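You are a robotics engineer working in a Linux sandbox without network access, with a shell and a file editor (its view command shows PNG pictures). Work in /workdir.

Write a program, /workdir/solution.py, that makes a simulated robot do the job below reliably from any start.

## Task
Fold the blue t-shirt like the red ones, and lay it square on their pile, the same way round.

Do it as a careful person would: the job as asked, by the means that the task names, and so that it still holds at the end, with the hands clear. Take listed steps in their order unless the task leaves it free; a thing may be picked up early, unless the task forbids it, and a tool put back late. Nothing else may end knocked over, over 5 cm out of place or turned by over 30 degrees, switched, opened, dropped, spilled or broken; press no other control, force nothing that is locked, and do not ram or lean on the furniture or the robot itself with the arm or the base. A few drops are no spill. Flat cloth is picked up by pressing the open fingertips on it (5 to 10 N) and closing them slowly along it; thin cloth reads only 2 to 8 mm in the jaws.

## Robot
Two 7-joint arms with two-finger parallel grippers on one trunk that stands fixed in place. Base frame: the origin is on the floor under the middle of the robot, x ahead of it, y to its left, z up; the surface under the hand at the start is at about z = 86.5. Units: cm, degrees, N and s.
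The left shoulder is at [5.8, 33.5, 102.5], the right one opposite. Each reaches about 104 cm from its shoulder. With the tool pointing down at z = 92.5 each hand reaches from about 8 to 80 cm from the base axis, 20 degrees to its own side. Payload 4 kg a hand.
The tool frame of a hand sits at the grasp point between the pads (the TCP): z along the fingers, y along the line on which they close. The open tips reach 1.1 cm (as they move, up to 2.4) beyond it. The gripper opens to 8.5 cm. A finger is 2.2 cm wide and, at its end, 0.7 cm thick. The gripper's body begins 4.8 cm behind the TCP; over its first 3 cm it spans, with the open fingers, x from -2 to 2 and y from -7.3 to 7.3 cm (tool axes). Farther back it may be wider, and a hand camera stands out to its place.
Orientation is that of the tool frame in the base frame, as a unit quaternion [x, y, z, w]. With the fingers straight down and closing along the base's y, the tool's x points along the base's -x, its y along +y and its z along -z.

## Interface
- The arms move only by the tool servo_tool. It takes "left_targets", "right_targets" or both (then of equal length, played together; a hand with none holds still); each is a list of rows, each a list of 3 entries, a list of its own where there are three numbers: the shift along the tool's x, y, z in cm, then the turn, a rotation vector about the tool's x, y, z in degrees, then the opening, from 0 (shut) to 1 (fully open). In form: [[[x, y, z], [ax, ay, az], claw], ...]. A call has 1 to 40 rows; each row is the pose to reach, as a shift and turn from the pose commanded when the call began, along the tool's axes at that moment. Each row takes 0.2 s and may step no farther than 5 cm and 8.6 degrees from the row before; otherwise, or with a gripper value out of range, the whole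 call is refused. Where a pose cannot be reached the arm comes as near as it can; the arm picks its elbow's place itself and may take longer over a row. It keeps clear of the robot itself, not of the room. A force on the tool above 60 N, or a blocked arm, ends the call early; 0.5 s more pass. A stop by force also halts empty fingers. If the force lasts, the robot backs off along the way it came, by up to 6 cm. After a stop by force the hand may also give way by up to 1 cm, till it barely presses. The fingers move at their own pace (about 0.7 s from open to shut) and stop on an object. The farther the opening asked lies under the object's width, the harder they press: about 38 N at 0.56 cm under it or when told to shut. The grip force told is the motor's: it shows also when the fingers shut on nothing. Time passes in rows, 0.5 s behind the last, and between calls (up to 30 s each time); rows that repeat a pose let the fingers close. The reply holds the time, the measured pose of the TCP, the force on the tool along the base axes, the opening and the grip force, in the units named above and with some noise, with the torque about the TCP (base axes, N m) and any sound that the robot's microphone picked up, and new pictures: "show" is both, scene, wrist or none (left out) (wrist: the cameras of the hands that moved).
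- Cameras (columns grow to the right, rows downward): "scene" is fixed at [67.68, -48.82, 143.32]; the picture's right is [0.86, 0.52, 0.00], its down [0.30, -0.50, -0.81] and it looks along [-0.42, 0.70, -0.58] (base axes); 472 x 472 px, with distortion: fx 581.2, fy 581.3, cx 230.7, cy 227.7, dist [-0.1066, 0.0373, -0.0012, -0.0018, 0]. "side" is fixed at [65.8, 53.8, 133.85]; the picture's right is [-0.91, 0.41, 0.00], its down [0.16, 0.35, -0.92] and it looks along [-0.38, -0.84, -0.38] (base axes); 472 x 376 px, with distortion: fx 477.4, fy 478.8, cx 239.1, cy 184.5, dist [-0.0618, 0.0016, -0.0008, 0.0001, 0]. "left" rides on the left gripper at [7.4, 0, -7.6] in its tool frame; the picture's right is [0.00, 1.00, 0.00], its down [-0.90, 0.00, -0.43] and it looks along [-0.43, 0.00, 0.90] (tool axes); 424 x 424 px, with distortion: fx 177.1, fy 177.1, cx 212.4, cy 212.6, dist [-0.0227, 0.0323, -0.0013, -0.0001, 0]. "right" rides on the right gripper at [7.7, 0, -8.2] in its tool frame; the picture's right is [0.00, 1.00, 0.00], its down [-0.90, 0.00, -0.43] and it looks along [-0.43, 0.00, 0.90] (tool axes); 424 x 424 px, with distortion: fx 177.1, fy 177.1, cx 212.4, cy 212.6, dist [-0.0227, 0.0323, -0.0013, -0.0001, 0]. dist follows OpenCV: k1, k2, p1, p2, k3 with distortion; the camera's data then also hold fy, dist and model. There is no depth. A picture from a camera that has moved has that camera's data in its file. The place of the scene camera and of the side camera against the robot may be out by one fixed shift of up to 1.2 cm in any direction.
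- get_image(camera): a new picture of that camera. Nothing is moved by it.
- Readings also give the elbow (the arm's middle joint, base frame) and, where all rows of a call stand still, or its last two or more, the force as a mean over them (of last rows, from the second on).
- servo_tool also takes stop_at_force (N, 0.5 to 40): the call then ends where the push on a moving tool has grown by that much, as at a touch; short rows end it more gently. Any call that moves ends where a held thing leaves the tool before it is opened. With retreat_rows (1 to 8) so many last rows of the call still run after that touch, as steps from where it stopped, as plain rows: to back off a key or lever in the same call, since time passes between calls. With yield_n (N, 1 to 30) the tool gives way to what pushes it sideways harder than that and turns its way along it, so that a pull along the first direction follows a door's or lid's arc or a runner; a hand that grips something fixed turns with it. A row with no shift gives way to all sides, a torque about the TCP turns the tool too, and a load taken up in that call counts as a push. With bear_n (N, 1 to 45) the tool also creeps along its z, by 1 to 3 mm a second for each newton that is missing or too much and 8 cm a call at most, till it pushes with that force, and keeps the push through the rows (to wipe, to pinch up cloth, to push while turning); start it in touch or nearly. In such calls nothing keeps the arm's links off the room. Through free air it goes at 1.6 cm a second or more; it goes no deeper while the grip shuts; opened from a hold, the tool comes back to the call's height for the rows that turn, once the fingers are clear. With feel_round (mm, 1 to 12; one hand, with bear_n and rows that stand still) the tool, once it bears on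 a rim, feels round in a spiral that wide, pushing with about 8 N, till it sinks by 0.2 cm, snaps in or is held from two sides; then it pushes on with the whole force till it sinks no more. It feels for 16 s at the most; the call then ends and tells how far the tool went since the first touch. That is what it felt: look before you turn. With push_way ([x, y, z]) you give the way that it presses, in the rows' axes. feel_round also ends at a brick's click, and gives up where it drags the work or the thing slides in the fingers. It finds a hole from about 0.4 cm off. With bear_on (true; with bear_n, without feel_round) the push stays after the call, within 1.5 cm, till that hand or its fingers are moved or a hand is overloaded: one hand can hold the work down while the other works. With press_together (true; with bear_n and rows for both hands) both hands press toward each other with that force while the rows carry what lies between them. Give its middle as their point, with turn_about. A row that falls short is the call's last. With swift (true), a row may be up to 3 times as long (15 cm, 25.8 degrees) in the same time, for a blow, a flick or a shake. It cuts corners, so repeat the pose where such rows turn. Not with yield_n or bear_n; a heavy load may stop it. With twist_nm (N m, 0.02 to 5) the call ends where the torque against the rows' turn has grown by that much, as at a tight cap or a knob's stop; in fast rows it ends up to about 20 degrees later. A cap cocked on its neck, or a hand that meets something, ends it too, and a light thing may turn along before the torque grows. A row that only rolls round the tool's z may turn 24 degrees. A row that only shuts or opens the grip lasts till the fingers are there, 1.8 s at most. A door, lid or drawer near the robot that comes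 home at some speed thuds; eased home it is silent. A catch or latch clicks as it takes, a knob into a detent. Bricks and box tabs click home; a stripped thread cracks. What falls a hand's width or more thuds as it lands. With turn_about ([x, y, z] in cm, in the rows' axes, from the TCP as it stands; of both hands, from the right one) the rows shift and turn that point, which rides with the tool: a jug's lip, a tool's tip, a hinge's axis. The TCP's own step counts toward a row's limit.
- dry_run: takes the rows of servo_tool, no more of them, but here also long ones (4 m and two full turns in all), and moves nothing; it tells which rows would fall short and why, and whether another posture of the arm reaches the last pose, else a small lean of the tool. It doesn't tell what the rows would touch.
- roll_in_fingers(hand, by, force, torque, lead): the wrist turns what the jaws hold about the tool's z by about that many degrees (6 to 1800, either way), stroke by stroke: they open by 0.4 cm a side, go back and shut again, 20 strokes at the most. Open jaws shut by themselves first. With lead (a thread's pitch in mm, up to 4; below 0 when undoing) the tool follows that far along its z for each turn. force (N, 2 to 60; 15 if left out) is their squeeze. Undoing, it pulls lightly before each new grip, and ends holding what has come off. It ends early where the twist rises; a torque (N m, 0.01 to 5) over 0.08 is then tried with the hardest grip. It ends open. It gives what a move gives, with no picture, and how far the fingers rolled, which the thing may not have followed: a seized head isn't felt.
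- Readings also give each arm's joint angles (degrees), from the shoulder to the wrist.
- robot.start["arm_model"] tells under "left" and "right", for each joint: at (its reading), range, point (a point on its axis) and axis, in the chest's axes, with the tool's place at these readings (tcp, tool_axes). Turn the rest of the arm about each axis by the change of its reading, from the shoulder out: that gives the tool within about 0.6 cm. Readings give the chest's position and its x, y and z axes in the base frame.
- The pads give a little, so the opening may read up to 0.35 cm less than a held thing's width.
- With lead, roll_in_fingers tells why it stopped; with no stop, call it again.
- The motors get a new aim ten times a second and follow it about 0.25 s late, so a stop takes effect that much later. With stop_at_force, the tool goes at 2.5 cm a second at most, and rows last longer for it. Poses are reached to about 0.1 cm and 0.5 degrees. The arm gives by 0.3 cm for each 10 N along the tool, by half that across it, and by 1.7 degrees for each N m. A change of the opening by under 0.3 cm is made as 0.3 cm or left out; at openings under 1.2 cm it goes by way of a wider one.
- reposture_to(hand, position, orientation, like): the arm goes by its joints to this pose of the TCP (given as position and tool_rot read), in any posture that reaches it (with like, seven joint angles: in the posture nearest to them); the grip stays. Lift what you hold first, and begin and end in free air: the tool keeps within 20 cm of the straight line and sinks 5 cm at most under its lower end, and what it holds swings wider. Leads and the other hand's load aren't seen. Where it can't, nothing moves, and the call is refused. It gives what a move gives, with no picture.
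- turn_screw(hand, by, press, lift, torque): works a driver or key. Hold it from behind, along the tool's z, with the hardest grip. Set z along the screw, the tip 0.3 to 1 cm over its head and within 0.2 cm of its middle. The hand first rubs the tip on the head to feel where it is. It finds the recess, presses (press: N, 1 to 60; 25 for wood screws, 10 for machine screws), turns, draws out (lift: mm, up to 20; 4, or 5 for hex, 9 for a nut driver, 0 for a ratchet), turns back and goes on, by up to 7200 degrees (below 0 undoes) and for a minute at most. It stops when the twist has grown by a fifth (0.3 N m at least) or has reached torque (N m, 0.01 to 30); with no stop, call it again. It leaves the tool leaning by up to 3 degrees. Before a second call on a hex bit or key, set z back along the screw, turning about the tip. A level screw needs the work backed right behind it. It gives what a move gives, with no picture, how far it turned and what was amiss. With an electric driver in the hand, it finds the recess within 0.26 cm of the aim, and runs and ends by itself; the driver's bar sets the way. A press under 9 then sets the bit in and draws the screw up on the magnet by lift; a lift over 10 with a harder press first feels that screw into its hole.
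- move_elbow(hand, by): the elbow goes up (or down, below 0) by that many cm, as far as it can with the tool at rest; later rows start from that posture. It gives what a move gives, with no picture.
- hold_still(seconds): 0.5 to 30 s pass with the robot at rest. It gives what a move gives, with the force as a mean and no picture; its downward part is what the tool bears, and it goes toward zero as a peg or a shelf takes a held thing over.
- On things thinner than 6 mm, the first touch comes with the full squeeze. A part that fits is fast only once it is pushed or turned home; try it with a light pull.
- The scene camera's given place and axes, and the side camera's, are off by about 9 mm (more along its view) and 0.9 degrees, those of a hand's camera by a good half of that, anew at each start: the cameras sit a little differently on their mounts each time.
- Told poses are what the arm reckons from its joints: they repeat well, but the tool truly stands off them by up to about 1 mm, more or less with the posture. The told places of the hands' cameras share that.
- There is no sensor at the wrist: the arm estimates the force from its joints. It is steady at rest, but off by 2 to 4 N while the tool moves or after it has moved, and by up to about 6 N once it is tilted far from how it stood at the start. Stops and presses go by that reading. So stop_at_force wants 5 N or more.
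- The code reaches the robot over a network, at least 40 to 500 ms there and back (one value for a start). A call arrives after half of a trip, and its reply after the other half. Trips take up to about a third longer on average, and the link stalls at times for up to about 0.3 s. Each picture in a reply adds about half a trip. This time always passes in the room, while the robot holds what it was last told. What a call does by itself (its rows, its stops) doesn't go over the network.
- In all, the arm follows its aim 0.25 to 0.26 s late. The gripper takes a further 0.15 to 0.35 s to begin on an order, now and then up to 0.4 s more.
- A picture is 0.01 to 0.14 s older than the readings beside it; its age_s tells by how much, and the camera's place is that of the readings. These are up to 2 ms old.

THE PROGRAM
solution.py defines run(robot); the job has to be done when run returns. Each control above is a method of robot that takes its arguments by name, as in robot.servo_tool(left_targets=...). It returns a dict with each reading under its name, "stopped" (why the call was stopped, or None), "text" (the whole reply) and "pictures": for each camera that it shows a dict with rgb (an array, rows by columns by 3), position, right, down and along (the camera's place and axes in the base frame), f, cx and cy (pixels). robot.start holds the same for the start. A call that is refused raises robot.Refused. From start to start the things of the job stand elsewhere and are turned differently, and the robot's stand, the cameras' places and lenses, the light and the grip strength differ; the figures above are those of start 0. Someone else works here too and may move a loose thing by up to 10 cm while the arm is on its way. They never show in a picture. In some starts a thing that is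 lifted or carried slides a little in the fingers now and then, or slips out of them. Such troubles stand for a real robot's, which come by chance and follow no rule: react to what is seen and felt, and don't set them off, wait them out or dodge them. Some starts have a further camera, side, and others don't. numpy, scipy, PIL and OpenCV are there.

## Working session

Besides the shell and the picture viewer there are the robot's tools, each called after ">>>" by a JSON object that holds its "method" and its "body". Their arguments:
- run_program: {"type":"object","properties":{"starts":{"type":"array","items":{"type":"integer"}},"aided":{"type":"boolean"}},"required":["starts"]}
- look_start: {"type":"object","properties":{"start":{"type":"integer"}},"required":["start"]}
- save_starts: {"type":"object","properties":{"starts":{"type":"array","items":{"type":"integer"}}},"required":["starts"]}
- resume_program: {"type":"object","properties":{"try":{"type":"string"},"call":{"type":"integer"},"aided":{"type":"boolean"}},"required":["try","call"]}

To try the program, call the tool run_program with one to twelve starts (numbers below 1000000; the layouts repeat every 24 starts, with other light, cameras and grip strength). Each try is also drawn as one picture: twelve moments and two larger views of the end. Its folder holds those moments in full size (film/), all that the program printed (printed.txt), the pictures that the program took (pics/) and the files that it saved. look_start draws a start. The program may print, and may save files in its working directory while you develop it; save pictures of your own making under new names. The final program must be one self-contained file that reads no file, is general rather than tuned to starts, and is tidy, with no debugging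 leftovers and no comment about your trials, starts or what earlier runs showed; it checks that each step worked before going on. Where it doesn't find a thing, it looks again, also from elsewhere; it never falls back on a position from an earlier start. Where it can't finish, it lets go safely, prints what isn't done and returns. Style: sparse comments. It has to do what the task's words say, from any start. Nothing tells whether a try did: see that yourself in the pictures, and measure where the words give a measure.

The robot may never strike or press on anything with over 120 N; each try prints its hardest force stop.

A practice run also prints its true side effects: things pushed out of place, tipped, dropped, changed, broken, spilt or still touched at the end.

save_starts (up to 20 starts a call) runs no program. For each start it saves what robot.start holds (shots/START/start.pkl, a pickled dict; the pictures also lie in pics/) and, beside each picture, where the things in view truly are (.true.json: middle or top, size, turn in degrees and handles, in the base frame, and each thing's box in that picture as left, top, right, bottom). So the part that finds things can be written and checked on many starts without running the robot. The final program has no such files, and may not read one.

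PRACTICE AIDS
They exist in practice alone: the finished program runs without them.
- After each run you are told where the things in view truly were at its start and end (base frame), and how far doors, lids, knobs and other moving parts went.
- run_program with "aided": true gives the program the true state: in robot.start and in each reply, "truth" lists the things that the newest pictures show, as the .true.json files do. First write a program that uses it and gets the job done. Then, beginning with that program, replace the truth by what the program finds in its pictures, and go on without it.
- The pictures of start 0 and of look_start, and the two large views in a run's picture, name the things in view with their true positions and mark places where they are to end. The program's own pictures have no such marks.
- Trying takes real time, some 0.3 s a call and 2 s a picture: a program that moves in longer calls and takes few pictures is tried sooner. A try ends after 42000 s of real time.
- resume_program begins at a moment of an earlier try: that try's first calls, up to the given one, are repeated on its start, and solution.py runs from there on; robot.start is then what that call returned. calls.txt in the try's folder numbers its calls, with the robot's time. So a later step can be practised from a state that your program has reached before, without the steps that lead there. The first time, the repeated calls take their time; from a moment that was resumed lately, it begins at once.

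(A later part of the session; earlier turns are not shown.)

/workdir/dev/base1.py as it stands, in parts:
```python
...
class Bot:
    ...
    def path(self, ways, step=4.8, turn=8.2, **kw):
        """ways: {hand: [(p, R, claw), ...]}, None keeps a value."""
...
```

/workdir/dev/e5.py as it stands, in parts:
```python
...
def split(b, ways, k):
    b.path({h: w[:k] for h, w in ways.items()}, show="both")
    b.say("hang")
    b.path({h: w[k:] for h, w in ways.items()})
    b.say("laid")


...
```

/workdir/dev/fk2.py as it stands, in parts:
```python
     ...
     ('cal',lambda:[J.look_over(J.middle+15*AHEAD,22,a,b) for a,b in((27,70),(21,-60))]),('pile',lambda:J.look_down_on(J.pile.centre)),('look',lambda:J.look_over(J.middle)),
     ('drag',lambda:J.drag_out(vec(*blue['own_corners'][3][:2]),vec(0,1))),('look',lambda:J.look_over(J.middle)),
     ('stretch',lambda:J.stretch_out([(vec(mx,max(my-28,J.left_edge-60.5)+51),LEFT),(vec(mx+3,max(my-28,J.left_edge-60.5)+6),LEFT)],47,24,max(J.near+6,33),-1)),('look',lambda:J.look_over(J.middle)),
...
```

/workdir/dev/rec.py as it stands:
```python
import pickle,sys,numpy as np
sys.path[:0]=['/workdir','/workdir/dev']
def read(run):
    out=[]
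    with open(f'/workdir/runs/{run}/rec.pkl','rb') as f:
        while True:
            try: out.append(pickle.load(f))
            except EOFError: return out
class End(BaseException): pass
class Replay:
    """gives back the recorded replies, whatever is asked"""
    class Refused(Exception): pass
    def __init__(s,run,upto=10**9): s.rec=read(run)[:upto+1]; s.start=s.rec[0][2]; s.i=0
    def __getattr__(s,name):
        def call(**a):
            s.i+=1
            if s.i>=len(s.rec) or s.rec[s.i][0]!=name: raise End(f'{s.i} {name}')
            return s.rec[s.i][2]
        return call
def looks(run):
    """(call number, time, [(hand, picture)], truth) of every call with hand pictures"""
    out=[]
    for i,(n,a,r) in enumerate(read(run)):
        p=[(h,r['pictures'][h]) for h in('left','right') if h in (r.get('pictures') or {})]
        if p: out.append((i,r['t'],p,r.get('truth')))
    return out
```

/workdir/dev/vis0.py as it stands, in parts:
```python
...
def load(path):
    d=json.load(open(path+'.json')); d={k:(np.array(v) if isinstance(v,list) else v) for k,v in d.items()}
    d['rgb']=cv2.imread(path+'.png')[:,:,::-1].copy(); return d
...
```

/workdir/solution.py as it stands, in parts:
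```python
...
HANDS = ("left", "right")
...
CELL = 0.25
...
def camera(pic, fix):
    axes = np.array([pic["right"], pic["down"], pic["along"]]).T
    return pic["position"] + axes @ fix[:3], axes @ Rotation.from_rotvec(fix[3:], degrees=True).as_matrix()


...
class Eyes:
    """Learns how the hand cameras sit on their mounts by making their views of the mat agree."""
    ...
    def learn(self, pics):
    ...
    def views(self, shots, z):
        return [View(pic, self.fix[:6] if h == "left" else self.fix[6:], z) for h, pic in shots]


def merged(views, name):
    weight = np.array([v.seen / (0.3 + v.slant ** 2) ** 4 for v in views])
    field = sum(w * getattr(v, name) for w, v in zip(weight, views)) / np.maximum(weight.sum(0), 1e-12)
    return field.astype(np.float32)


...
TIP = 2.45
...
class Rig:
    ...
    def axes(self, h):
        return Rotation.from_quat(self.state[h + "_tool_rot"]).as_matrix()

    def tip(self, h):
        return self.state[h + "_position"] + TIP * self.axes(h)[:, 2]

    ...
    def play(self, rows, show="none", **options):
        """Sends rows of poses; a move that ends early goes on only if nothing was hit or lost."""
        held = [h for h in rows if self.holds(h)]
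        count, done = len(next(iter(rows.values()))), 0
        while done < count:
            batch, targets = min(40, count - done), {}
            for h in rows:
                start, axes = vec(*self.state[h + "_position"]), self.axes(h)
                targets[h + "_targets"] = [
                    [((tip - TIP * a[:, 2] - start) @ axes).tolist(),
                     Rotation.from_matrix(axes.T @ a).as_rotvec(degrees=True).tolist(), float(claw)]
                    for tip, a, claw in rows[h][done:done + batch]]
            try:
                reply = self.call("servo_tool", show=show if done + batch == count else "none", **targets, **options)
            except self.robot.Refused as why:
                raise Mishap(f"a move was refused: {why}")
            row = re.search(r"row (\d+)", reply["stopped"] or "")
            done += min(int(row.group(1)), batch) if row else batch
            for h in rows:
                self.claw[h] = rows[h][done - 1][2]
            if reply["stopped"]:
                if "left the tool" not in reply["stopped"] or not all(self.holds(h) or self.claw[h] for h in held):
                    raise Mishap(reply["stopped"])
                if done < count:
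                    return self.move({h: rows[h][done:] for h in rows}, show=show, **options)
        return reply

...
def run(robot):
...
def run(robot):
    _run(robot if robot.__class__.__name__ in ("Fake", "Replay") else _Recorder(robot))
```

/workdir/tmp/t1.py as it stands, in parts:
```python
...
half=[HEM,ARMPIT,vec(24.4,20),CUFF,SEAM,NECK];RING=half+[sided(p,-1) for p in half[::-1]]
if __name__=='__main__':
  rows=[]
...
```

>>> {"method": "run_program", "body": {"starts": [24,22,10,27], "aided": true}}

```text
start 24: the program ran to its end; ended at 338 s after 98 calls; force stops 0; side effects: none; picture: runs/011_start24/film.png
truly, at the start (base frame, cm): small blue t-shirt middle [54.0, -6.5, 90.0], its own corners (two of the hem, then the upper outer ends) [[58.6, -6.9, 86.8], [54.7, -5.4, 86.6], [50.9, 1.4, 86.6], [53.9, -17.0, 86.6]], the middle of its top edge [48.5, -6.9, 87.1], 21% lying open
truly, at the end (base frame, cm): small blue t-shirt middle [58.9, -5.0, 89.5], its own corners (two of the hem, then the upper outer ends) [[52.0, -14.8, 87.4], [55.5, -7.8, 87.3], [69.5, -4.0, 86.6], [52.0, -12.4, 87.8]], the middle of its top edge [59.7, -10.8, 90.8], 23% lying open
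  31.2 s  mat 34.8 to 81.1, left 23.1; pile [ 60.2 -58.7] size [21.2 18. ] top 90.2 at 2.9
  35.9 s  area 276, hem error 419, top error 691, face down, collar at 0 degrees
  35.9 s  hanging it from a corner
  56.0 s  area 527, hem error 276, top error 607, face down, collar at 38 degrees
  56.0 s  stretching it between its ends
  73.7 s  area 1116, hem error 25, top error 300, face down, collar at 179 degrees
  73.7 s  laying it out by the hem
  95.9 s  area 1408, hem error 17, top error 32, face down, collar at -178 degrees
  95.9 s  reaches out to -20.8 and 20.7 cm
 124.7 s  reaches out to -20.4 and 19.1 cm
 154.2 s  reaches out to -10.2 and 9.6 cm
 180.7 s  parcel [19.9 19.7] at 0, overhang 0.9
 185.7 s  stopped in row 14 (left hand): the arm was blocked; the commanded pose is now the measured one
 193.0 s  area 390, hem error 330, top error 683, face down, collar at 0 degrees
 193.0 s  hanging it from a corner
 215.1 s  area 434, hem error 241, top error 685, face down, collar at -8 degrees
 215.1 s  hanging it from a corner
 219.1 s  a move was refused: row 1 steps farther than a row can; nothing moved
 224.1 s  area 433, hem error 234, top error 693, face down, collar at 0 degrees
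 224.1 s  hanging it from a corner
 242.0 s  area 458, hem error 216, top error 685, face down, collar at -153 degrees
 242.0 s  hanging it from a corner
 251.5 s  stopped in row 7 (right hand): the held thing left the tool; the commanded pose is now the measured one
 257.1 s  area 509, hem error 177, top error 674, face down, collar at -149 degrees
 257.1 s  hanging it from a corner
 275.1 s  area 283, hem error 385, top error 692, face down, collar at 90 degrees
 275.1 s  hanging it from a corner
 278.7 s  a move was refused: row 1 steps farther than a row can; nothing moved
 283.8 s  area 284, hem error 382, top error 692, face down, collar at 90 degrees
 283.8 s  hanging it from a corner
 297.8 s  area 310, hem error 358, top error 693, face down, collar at 90 degrees
 297.8 s  hanging it from a corner
 301.7 s  a move was refused: row 1 steps farther than a row can; nothing moved
 306.9 s  area 310, hem error 357, top error 693, face down, collar at 90 degrees
 306.9 s  hanging it from a corner
 320.9 s  area 361, hem error 311, top error 688, face down, collar at 63 degrees
 320.9 s  hanging it from a corner
Not done: the blue t-shirt is not folded on the pile; the blue t-shirt would not lie open.

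start 22: the program ran to its end; ended at 342 s after 85 calls; force stops 0; side effects: none; picture: runs/011_start22/film.png
truly, at the start (base frame, cm): small blue t-shirt middle [60.2, 38.3, 90.0], its own corners (two of the hem, then the upper outer ends) [[64.8, 38.6, 86.8], [60.7, 39.4, 86.6], [55.9, 45.6, 86.6], [61.7, 27.9, 86.6]], the middle of its top edge [54.8, 37.0, 87.1], 21% lying open; folded red t-shirt middle [54.5, -14.0, 89.6], turned -89.0 degrees; folded red t-shirt middle [55.5, -13.6, 87.5], turned -91.0 degrees
truly, at the end (base frame, cm): small blue t-shirt middle [61.7, 34.7, 87.8], its own corners (two of the hem, then the upper outer ends) [[64.9, 27.4, 89.7], [55.7, 18.2, 86.6], [62.9, 14.7, 88.0], [62.4, 57.1, 88.5]], the middle of its top edge [66.1, 35.2, 87.9], 41% lying open; top left linen drawer middle [56.8, 32.5, 69.2], slid to 0.0 (shut 0.0, open 32.8); folded red t-shirt middle [54.5, -14.0, 89.6], turned -89.0 degrees; iron heat dial middle [67.0, -51.5, 93.4], turned to 0.0 degrees (shut 0.0, open 270.0)
truly, parts that move: top left linen drawer slides from 0 (shut) to 328 (open) mm: 0 at the start, 0 to 0 on the way, 0 at the end; iron heat dial turns from 0 (shut) to 270 (open) degrees: 0 at the start, 0 to 0 on the way, 0 at the end; upper left linen drawer slides from 0 (shut) to 328 (open) mm: 0 at the start, 0 to 0 on the way, 0 at the end
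  30.3 s  mat 39.8 to 85.8, left 67.9; pile [ 54.2 -13.9] size [21.5 18. ] top 90.1 at 2.2
  33.2 s  area 215, hem error 461, top error 693, face down, collar at -0 degrees
  33.2 s  hanging it from a corner
  52.8 s  area 505, hem error 298, top error 575, face down, collar at 135 degrees
  52.8 s  stretching it between its ends
  75.8 s  area 1113, hem error 83, top error 282, face down, collar at 177 degrees
  75.8 s  laying it out by the hem
  95.5 s  area 1178, hem error 77, top error 167, face down, collar at 180 degrees
  95.5 s  laying it out by the hem
 116.9 s  area 1178, hem error 82, top error 188, face down, collar at -172 degrees
 116.9 s  laying it out by the hem
 139.2 s  area 1168, hem error 92, top error 195, face down, collar at -167 degrees
 139.2 s  laying it out by the hem
 161.0 s  area 1148, hem error 94, top error 216, face down, collar at -166 degrees
 161.0 s  laying it out by the hem
 181.5 s  area 1145, hem error 88, top error 214, face down, collar at -176 degrees
 181.5 s  laying it out by the hem
 201.5 s  area 1114, hem error 86, top error 248, face down, collar at -175 degrees
 201.5 s  laying it out by the hem
 222.6 s  area 1117, hem error 83, top error 267, face down, collar at -90 degrees
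 222.6 s  hanging it from a corner
 243.6 s  area 447, hem error 352, top error 577, face down, collar at 35 degrees
 243.6 s  stretching it between its ends
 261.2 s  area 690, hem error 325, top error 473, face up, collar at 117 degrees
 261.2 s  hanging it from a corner
 281.8 s  area 571, hem error 242, top error 592, face down, collar at -143 degrees
 281.8 s  stretching it between its ends
 301.1 s  area 986, hem error 122, top error 322, face down, collar at -107 degrees
 301.1 s  laying it out by the sleeves
 321.5 s  area 1349, hem error 45, top error 86, face down, collar at -9 degrees
 321.5 s  hanging it from a corner
Not done: the blue t-shirt is not folded on the pile; the blue t-shirt would not lie open.

start 10: the program ran to its end; ended at 343 s after 84 calls; force stops 0; side effects: none; picture: runs/011_start10/film.png
truly, at the start (base frame, cm): small blue t-shirt middle [48.5, 58.7, 90.0], its own corners (two of the hem, then the upper outer ends) [[53.1, 58.4, 86.8], [49.2, 59.8, 86.6], [45.3, 66.6, 86.6], [48.6, 48.3, 86.6]], the middle of its top edge [43.0, 58.3, 87.1], 20% lying open; folded red t-shirt middle [47.0, -4.0, 89.6], turned -89.0 degrees; folded red t-shirt middle [48.0, -3.6, 87.5], turned -92.0 degrees
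truly, at the end (base frame, cm): small blue t-shirt middle [55.6, 29.4, 87.1], its own corners (two of the hem, then the upper outer ends) [[76.5, 46.9, 86.7], [72.5, 20.2, 86.6], [47.3, 16.3, 86.6], [44.6, 48.4, 86.7]], the middle of its top edge [37.1, 27.4, 86.7], 84% lying open; folded red t-shirt middle [48.0, -3.6, 87.5], turned -92.0 degrees; folded red t-shirt middle [47.0, -4.0, 89.6], turned -89.0 degrees; top left linen drawer middle [46.8, 42.5, 69.2], slid to 0.0 (shut 0.0, open 32.8)
truly, parts that move: iron heat dial turns from 0 (shut) to 270 (open) degrees: 0 at the start, 0 to 0 on the way, 0 at the end; top left linen drawer slides from 0 (shut) to 328 (open) mm: 0 at the start, 0 to 0 on the way, 0 at the end; upper left linen drawer slides from 0 (shut) to 328 (open) mm: 0 at the start, 0 to 0 on the way, 0 at the end
  32.2 s  mat 29.6 to 75.5, left 77.8; pile [46.6 -3.8] size [21.5 18.1] top 90.0 at 0.0
  35.9 s  area 280, hem error 427, top error 690, face down, collar at 0 degrees
  35.9 s  hanging it from a corner
  58.4 s  area 480, hem error 303, top error 630, face down, collar at 146 degrees
  58.4 s  stretching it between its ends
  77.5 s  area 970, hem error 239, top error 395, face up, collar at -105 degrees
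  77.5 s  laying it out by the sleeves
 100.9 s  area 1214, hem error 57, top error 223, face up, collar at 1 degrees
 100.9 s  laying it out by the hem
 124.0 s  area 1181, hem error 24, top error 238, face down, collar at 178 degrees
 124.0 s  laying it out by the hem
 145.6 s  area 1227, hem error 25, top error 182, face down, collar at -180 degrees
 145.6 s  laying it out by the hem
 166.3 s  area 1238, hem error 26, top error 191, face down, collar at -178 degrees
 166.3 s  laying it out by the hem
 187.2 s  area 1207, hem error 43, top error 161, face down, collar at -178 degrees
 187.2 s  reaches out to -20.8 and 19.3 cm
 215.1 s  the sides would not fold in
 220.4 s  area 1036, hem error 98, top error 320, face down, collar at -33 degrees
 220.4 s  hanging it from a corner
 241.4 s  area 663, hem error 113, top error 626, face down, collar at -149 degrees
 241.4 s  stretching it between its ends
 260.4 s  area 1290, hem error 76, top error 133, face up, collar at -178 degrees
 260.4 s  hanging it from a corner
 278.4 s  area 554, hem error 242, top error 569, face down, collar at 125 degrees
 278.4 s  stretching it between its ends
 298.8 s  area 1083, hem error 58, top error 306, face down, collar at 173 degrees
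 298.8 s  laying it out by the hem
 322.7 s  area 1291, hem error 61, top error 88, face down, collar at -172 degrees
 322.7 s  laying it out by the hem
Not done: the blue t-shirt is not folded on the pile; the blue t-shirt would not lie open.

start 27: the program ran to its end; ended at 221 s after 56 calls; force stops 0; side effects: none; picture: runs/011_start27/film.png
truly, at the start (base frame, cm): small blue t-shirt middle [48.2, 3.1, 90.0], its own corners (two of the hem, then the upper outer ends) [[52.4, 5.0, 86.8], [48.3, 4.4, 86.6], [41.5, 8.4, 86.6], [53.4, -6.0, 86.6]], the middle of its top edge [43.6, 0.0, 87.1], 21% lying open
truly, at the end (base frame, cm): small blue t-shirt middle [41.9, -53.4, 92.1], its own corners (two of the hem, then the upper outer ends) [[50.1, -44.3, 91.2], [48.1, -62.4, 91.2], [45.3, -57.1, 91.3], [44.5, -50.8, 91.7]], the middle of its top edge [54.8, -54.6, 90.8], 30% lying open; folded red t-shirt middle [45.2, -53.9, 89.6], turned -89.0 degrees; folded red t-shirt middle [46.2, -53.6, 87.5], turned -92.0 degrees; iron heat dial middle [57.0, -91.5, 93.4], turned to 0.0 degrees (shut 0.0, open 270.0)
truly, parts that move: top left linen drawer slides from 0 (shut) to 328 (open) mm: 0 at the start, 0 to 0 on the way, 0 at the end; iron heat dial turns from 0 (shut) to 270 (open) degrees: 0 at the start, 0 to 0 on the way, 0 at the end; upper left linen drawer slides from 0 (shut) to 328 (open) mm: 0 at the start, 0 to 0 on the way, 0 at the end; top right linen drawer slides from 0 (shut) to 328 (open) mm: 0 at the start, 0 to 0 on the way, 0 at the end
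  31.4 s  mat 29.9 to 76.0, left 28.1; pile [ 45.2 -53.8] size [21.2 18.1] top 90.0 at 0.0
  35.9 s  area 263, hem error 434, top error 690, face down, collar at 45 degrees
  35.9 s  hanging it from a corner
  58.0 s  area 556, hem error 282, top error 525, face down, collar at 124 degrees
  58.0 s  stretching it between its ends
  77.3 s  area 1048, hem error 46, top error 360, face down, collar at 175 degrees
  77.3 s  laying it out by the hem
  99.4 s  area 1356, hem error 22, top error 43, face down, collar at -178 degrees
  99.4 s  reaches out to -19.4 and 18.7 cm
 130.3 s  reaches out to -19.6 and 18.2 cm
 159.5 s  reaches out to -9.9 and 9.8 cm
 189.3 s  parcel [19.6 18.5] at 2, overhang 0.8
 220.9 s  on the pile: size [21.5 19.7] for [21.3 18.1], off by [-1.1  0. ], turned 0, overhang 1.1, fill 0.93, top 94.3
```

```bash
cd /workdir; cat > dev/see.py <<'E'
"""python3 dev/see.py out.png run[:first[:last]] ...  top views of every look; env C columns, S scale, H half size"""
import os,sys;sys.path[:0]=['/workdir','/workdir/dev']
from solution import *
import rec
def rgb_of(views):
    return np.dstack([merged([type('V',(),dict(seen=v.seen,slant=v.slant,c=v.rgb[...,k])) for v in views],'c') for k in (2,1,0)])
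def eyes(run):
    f=f'/workdir/runs/{run}/fix.npy';E=Eyes()
    if os.path.exists(f): E.fix=np.load(f)
    else:
        for l in rec.looks(run)[:4]: E.learn(dict(l[2]))
        np.save(f,E.fix)
    return E
def blue(truth):
    b=[t for t in truth or [] if 'blue' in t['name']]
    return np.array(b[0]['own_corners']+[b[0]['neck']]) if b else None
def crop(views,c,hx,hy,S,K=None,text='',marks=()):
    im=(255*(np.clip(rgb_of(views),0,255)/255)**0.75).astype(np.uint8)
    im=np.pad(im,((200,200),(200,200),(0,0)));i,j=((c-[10,-100])/CELL).round().astype(int)+200;a,b=int(hx/CELL),int(hy/CELL)
    im=cv2.resize(im[i-a:i+a,j-b:j+b][::-1,::-1].copy(),None,fx=S,fy=S,interpolation=cv2.INTER_CUBIC)
    px=lambda p:(int((c[1]+hy-p[1])/CELL*S),int((c[0]+hx-p[0])/CELL*S))
    if K is not None:
        for k,col in zip(K,((0,0,255),(0,255,255),(0,255,0),(255,0,255),(255,255,255))): cv2.circle(im,px(k),2,col,-1)
    for p in marks: cv2.drawMarker(im,px(p),(0,128,255),cv2.MARKER_CROSS,7)
    cv2.putText(im,text,(2,11),0,0.4,(0,0,0),1)
    return im
def sheet(ims,C):
    while len(ims)%C: ims.append(ims[0]*0)
    return [np.hstack(ims[i:i+C]) for i in range(0,len(ims),C)]
if __name__=='__main__':
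    C=int(os.environ.get('C',7));S=float(os.environ.get('S',1));H=float(os.environ.get('H',28));rows=[]
    for arg in sys.argv[2:]:
        run,*r=arg.split(':');t0=float(r[0]) if r else 40;t1=float(r[1]) if len(r)>1 else 1e9
        E=eyes(run);R=rec.read(run);ims=[]
        for i,t,p,truth in rec.looks(run):
            if not t0<=t<=t1 or (len(p)==1 and not os.environ.get('ONE')): continue
            c=np.mean([q['position'][:2] for _,q in p],0)+[9 if len(p)==2 else 0,0];K=blue(truth)
            marks=[]
            for n,a,rr in R[i+1:]:
                if rr.get('pictures'): break
                for h in HANDS:
                    tg=a.get(h+'_targets')
                    if tg and len(tg)==12 and tg[0][2]>0 and tg[-1][2]==0: marks.append(np.array(rr[h+'_position'])+TIP*Rotation.from_quat(rr[h+'_tool_rot']).as_matrix()[:,2])
            if K is not None and H<28: c=(K[:,:2].max(0)+K[:,:2].min(0))/2
            ims.append(crop(E.views(p,float(os.environ.get('Z',87.2))),c,H,H*1.1,S,K,f'{run[9:]} #{i} t{t:.0f}',marks))
        rows+=sheet(ims,C) if not os.environ.get('FLOW') else ims
    cv2.imwrite(sys.argv[1],np.vstack(sheet(rows,C) if os.environ.get('FLOW') else rows))
E
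python3 dev/see.py tmp/a.png 011_start27 011_start24:40:220 011_start22 011_start10
```

```text
(no output)
```

View /workdir/tmp/a.png

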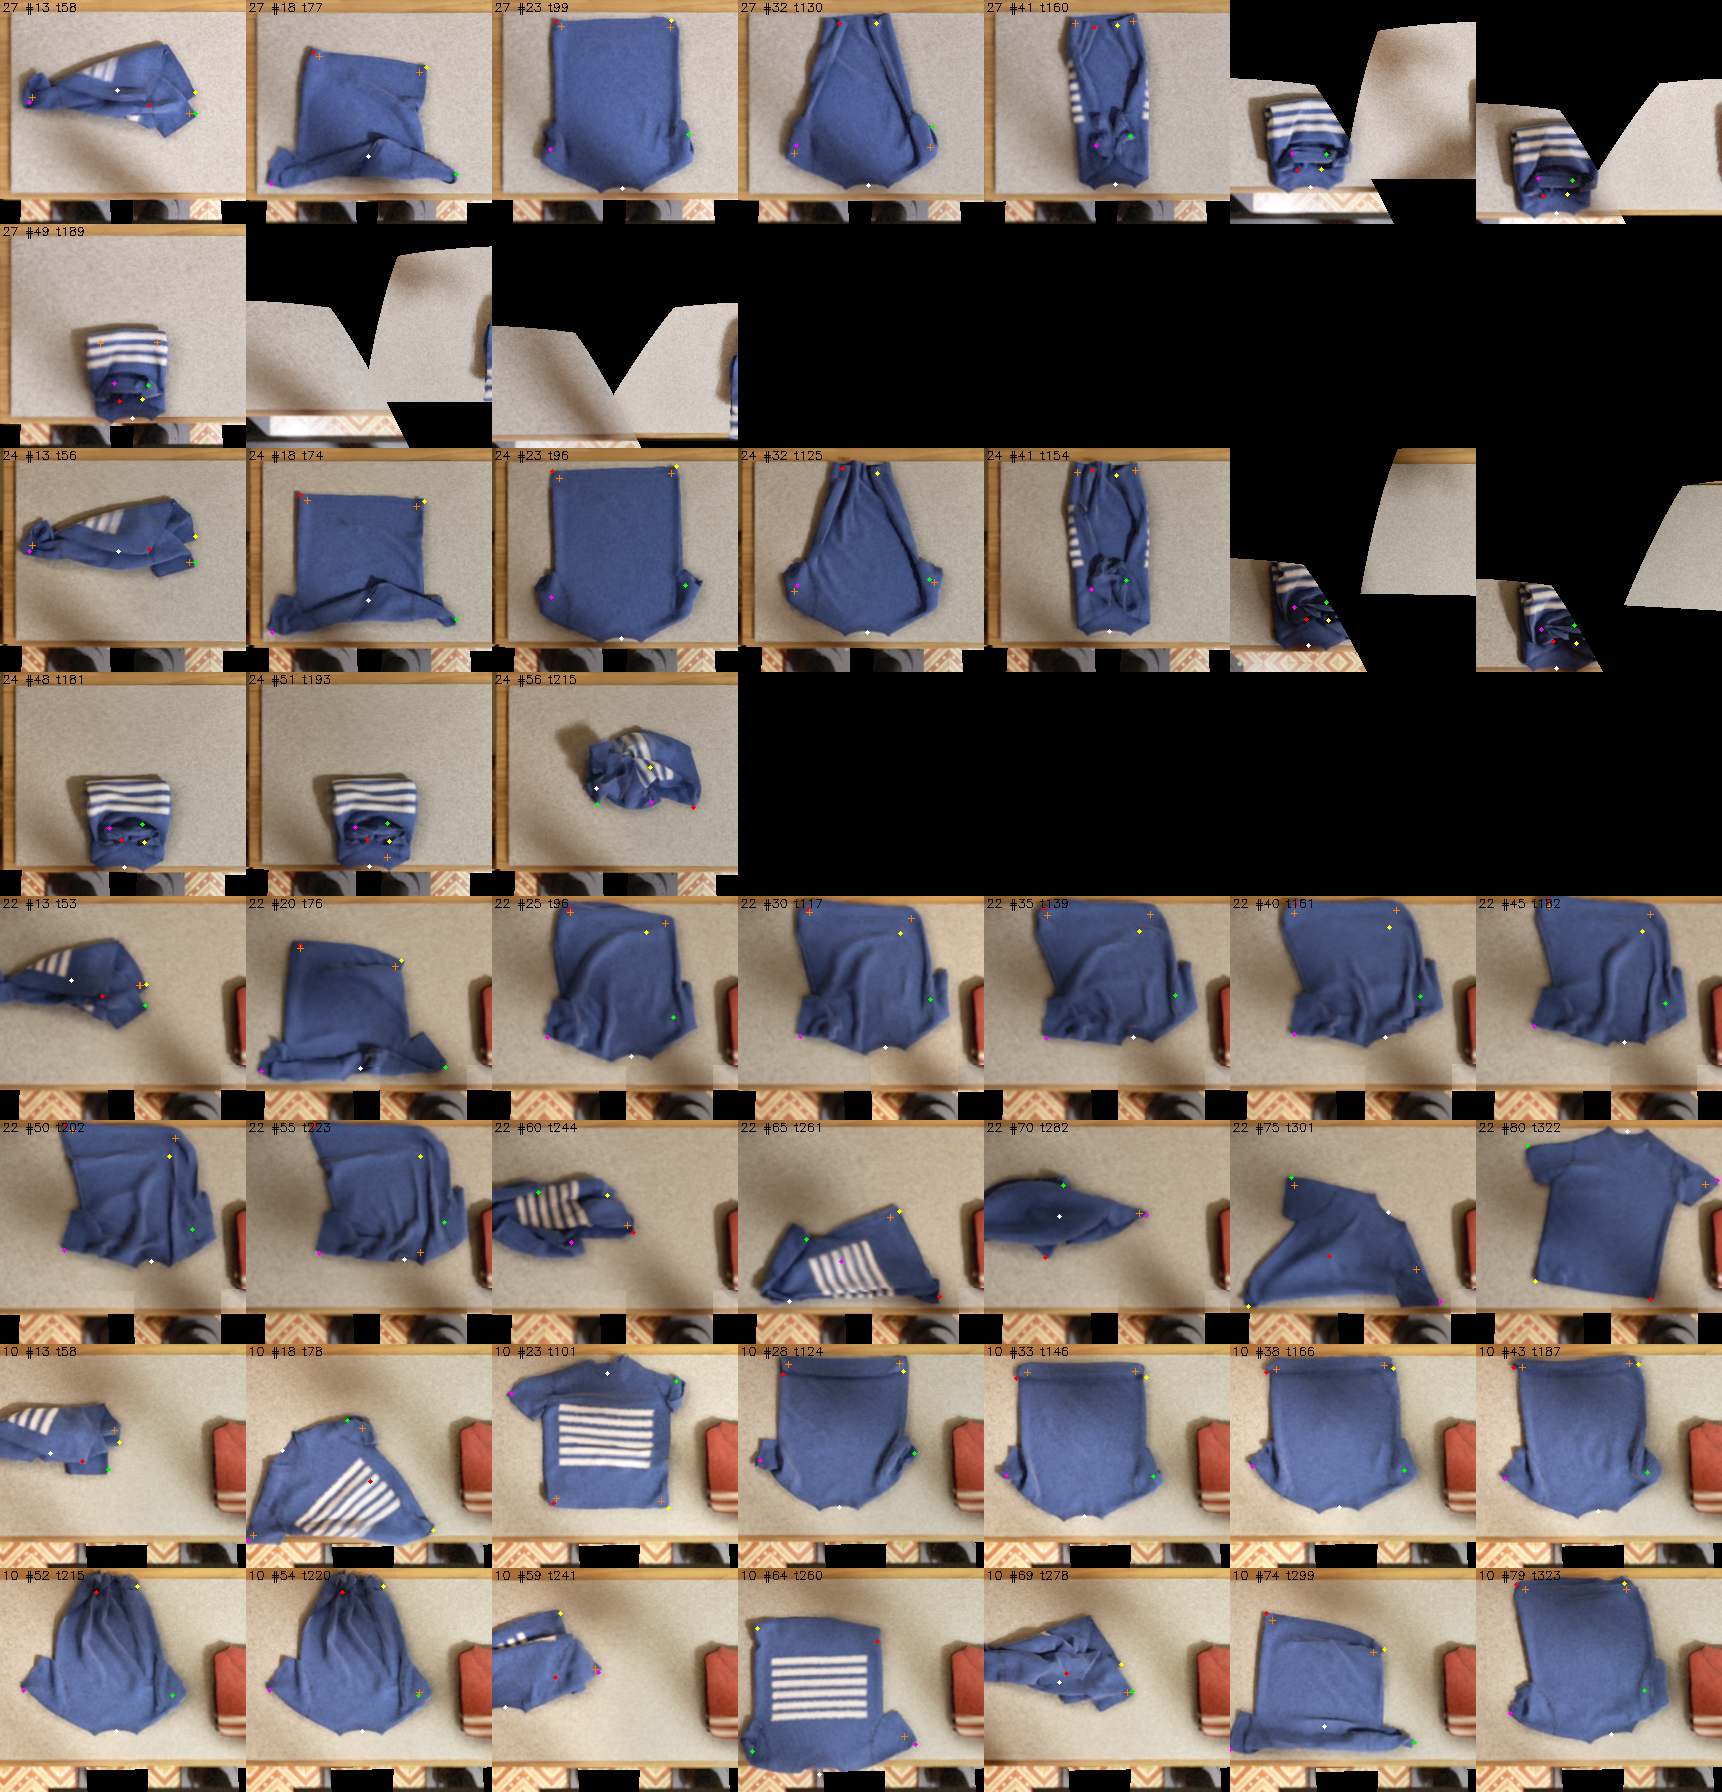

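View /workdir/runs/011_start27/film.png

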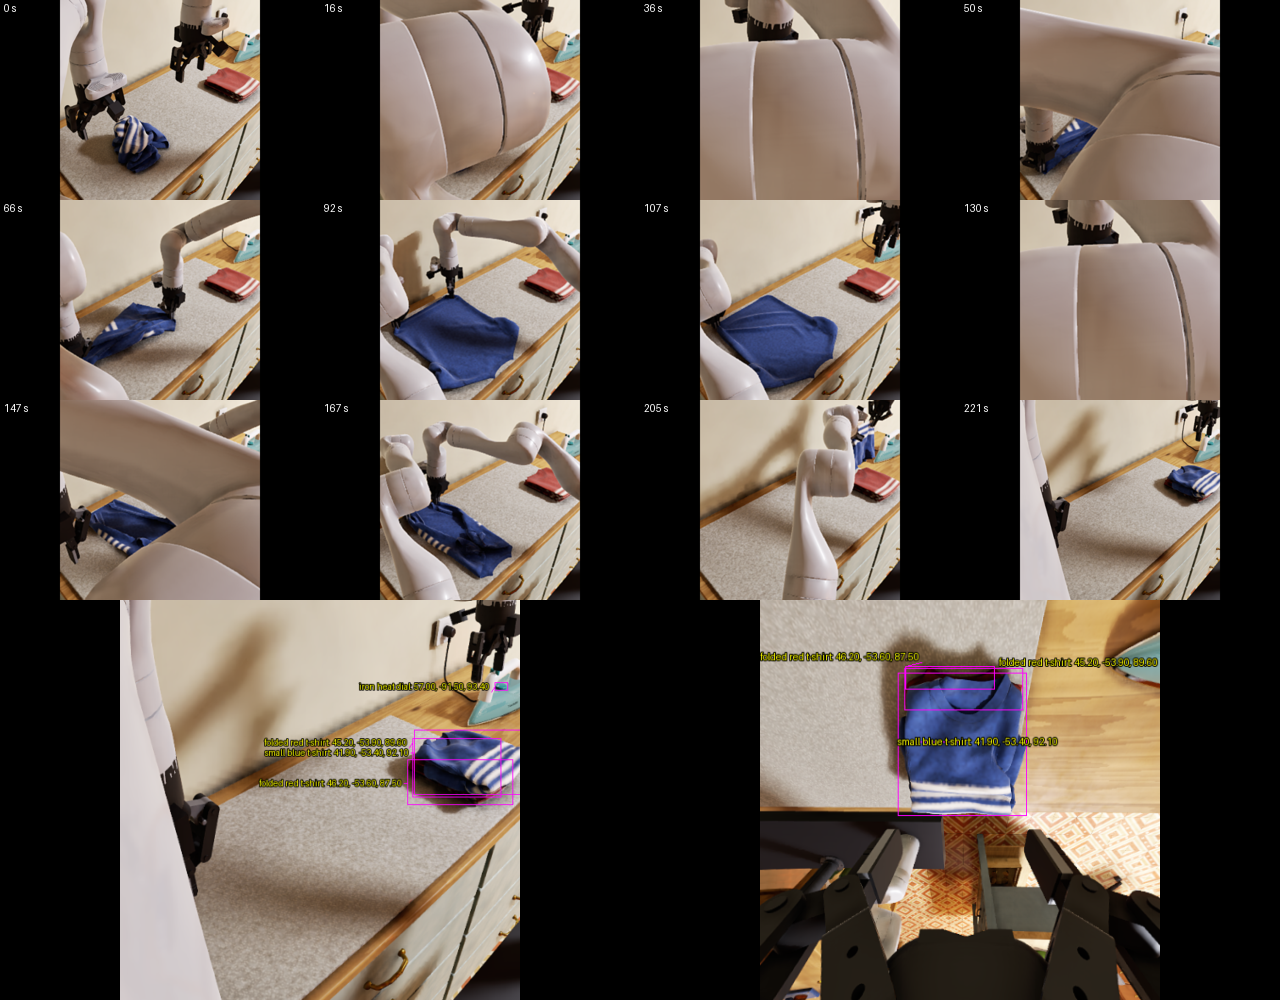

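```bash
cd /workdir; cat > dev/fin.py <<'E'
"""python3 dev/fin.py out.png run ...: strip, parcel, pile before and after, from above"""
import sys;sys.path[:0]=['/workdir/dev']
from see import *
ims=[]
for run in sys.argv[2:]:
    E=eyes(run);L=rec.looks(run)
    down=[l for l in L if l[2][-1][0]=='right' and abs(l[2][-1][1]['along'][0]+0.5)<0.06]
    last=down[-1];k=[l[0] for l in L].index(last[0]);red=[t for l in L for t in l[3] or [] if 'red t' in t['name'] and t['centre'][2]>89]
    c=np.array(red[-1]['centre'][:2]) if red else last[2][-1][1]['position'][:2]-[7.4,0]
    sh=[L[k-1][2][-1],last[2][-1]];K=blue(last[3])
    im=crop(E.views(sh,92.2),c,16,16,3.4,K,run[4:]);n=im.shape[0]
    cv2.rectangle(im,(int(n/2-9.45*13.6),int(n/2-11.45*13.6)),(int(n/2+9.45*13.6),int(n/2+11.45*13.6)),(0,0,255),1)
    if K is not None: print(run,(K-np.r_[c,90.7]).round(1).tolist())
    ims.append(im)
cv2.imwrite(sys.argv[1],np.vstack(sheet(ims,min(4,len(ims)))))
E
python3 dev/fin.py tmp/f.png 011_start27; C=4 S=2.1 H=24 FLOW=1 python3 dev/see.py tmp/a.png 011_start27:129:161 011_start27:188:190 011_start24:153:155 011_start22:52:96 011_start10:100:125 011_start10:214:216 011_start24:180:182; python3 - <<'E'
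import cv2,numpy as np
a=cv2.imread('/workdir/tmp/a.png');f=cv2.imread('/workdir/tmp/f.png');h=a.shape[0]//3
a[-h:,-h:]=cv2.resize(f,(h,h));cv2.imwrite('/workdir/tmp/a.png',a)
E
sed -n '47,51p' runs/011_start24/log.txt | cut -c1-330; sed -n '50,57p' runs/011_start27/log.txt | cut -c1-330; grep -c SHORT runs/011*/log.txt; grep -h move_elbow runs/011*/log.txt | wc -l
```

```text
011_start27 [[4.9, 9.6, 0.5], [2.9, -8.5, 0.5], [0.1, -3.2, 0.6], [-0.7, 3.1, 1.0], [9.6, -0.7, 0.1]]
46 servo_tool t 174.1 real 2289  | l [31.95, 28.04, 118.9] F[0.2, 0.0, -0.7] o3.04 q[23, -7, 11, 86, 1, 100, -12] | r [50.4, -58.68, 112.85] F[0.9, 1.4, 1.4] o8.48 q[118, -18, 148, 76, 0, 74, 32] 
47 servo_tool t 175.8 real 2297  | l [32.03, 28.0, 118.98] F[-0.3, 1.5, -1.6] o3.04 q[23, -7, 11, 86, 1, 100, -13] | r [59.12, -58.36, 112.96] F[0.5, 1.6, 0.4] o8.48 q[142, -41, 144, 38, 28, 102, 17] 
48 servo_tool t 180.7 real 2314  | l [41.3, 10.15, 125.85] F[-0.7, -0.1, -0.6] o8.53 q[37, 9, -3, 59, 10, 101, -38] | r [41.51, -17.95, 125.72] F[1.4, 1.1, 0.5] o8.48 q[152, -3, 122, 68, 10, 98, -28] 
49 servo_tool t 185.7 real 2335 stopped in row 14 (left hand): the arm was blocked; the commanded pose is now the measured one | l [53.96, 3.8, 96.06] F[0.5, 0.5, -1.0] o4.72 q[-18, 37, -39, 104, -47, 32, 106] | r [54.22, -14.02, 96.4] F[1.5, 1.3, 1.3] o4.68 q[155, -41, 120, 88, 21, 62, 54] 
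50 servo_tool t 188.6 real 2344  | l [53.99, 3.79, 99.08] F[0.7, 0.2, -1.7] o3.79 q[-18, 34, -38, 102, -45, 36, 101] | r [54.17, -13.99, 99.86] F[-0.1, 0.3, 0.1] o3.79 q[154, -39, 118, 84, 20, 67, 54] 
49 servo_tool t 189.3 real 2491  | l [36.34, 13.94, 125.91] F[-0.1, 1.7, -0.5] o8.51 q[54, 0, 13, 69, 10, 99, -38] | r [36.17, -14.02, 125.86] F[-1.3, 0.0, -0.4] o8.51 q[77, -1, 36, 70, 11, 99, -38] 
50 servo_tool t 193.8 real 2519  | l [48.63, 6.96, 92.14] F[-0.2, -0.6, -1.2] o4.72 q[12, 27, -3, 106, -41, 43, 98] | r [49.12, -9.38, 92.11] F[-0.8, -1.2, 0.5] o4.72 q[30, 28, 18, 98, -32, 55, 94] 
51 servo_tool t 197.6 real 2666  | l [48.57, 6.93, 89.87] F[0.9, 0.7, 3.3] o0.76 q[11, 29, -4, 107, -42, 40, 100] | r [49.07, -9.24, 89.76] F[-2.5, 0.4, 5.5] o0.85 q[30, 30, 17, 99, -33, 52, 95] 
52 servo_tool t 204.7 real 2929  | l [54.25, -44.54, 112.99] F[0.8, -2.4, -0.3] o0.72 q[53, 53, -5, 37, -10, 31, 36] | r [54.56, -61.74, 114.28] F[-0.6, -0.3, 1.3] o0.79 q[-32, 41, 36, 36, -48, 114, 133] 
53 servo_tool t 208.7 real 3072  | l [35.48, -45.37, 94.07] F[2.7, -0.6, 1.1] o0.76 q[84, 57, 22, 50, 4, 39, 4] | r [35.58, -61.82, 94.07] F[-0.4, -0.9, 3.2] o0.79 q[-66, 26, 1, 104, -35, 65, 175] 
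54 servo_tool t 212.8 real 3200  | l [33.49, -45.29, 105.91] F[1.6, 0.4, -0.5] o3.83 q[84, 52, 21, 37, 5, 55, 6] | r [33.59, -61.8, 106.02] F[-3.2, -2.8, 0.8] o3.8 q[-72, 17, -2, 93, -30, 82, 165] 
55 servo_tool t 218.1 real 3220  | l [31.93, 27.86, 119.03] F[1.2, 1.4, -2.5] o3.83 q[82, -15, 51, 87, 12, 102, -29] | r [35.25, -53.82, 112.77] F[-1.6, -0.9, -0.5] o8.51 q[-56, -4, -8, 98, -14, 74, 50] 
56 servo_tool t 220.9 real 3231  | l [31.92, 28.11, 118.95] F[-0.9, 0.8, -1.5] o3.83 q[81, -15, 51, 87, 12, 102, -29] | r [44.17, -53.8, 112.99] F[-1.0, -1.5, 0.5] o8.51 q[-36, 21, -14, 66, 6, 98, 24] 
runs/011_start10/log.txt:2
runs/011_start22/log.txt:0
runs/011_start24/log.txt:15
runs/011_start27/log.txt:0
1
```

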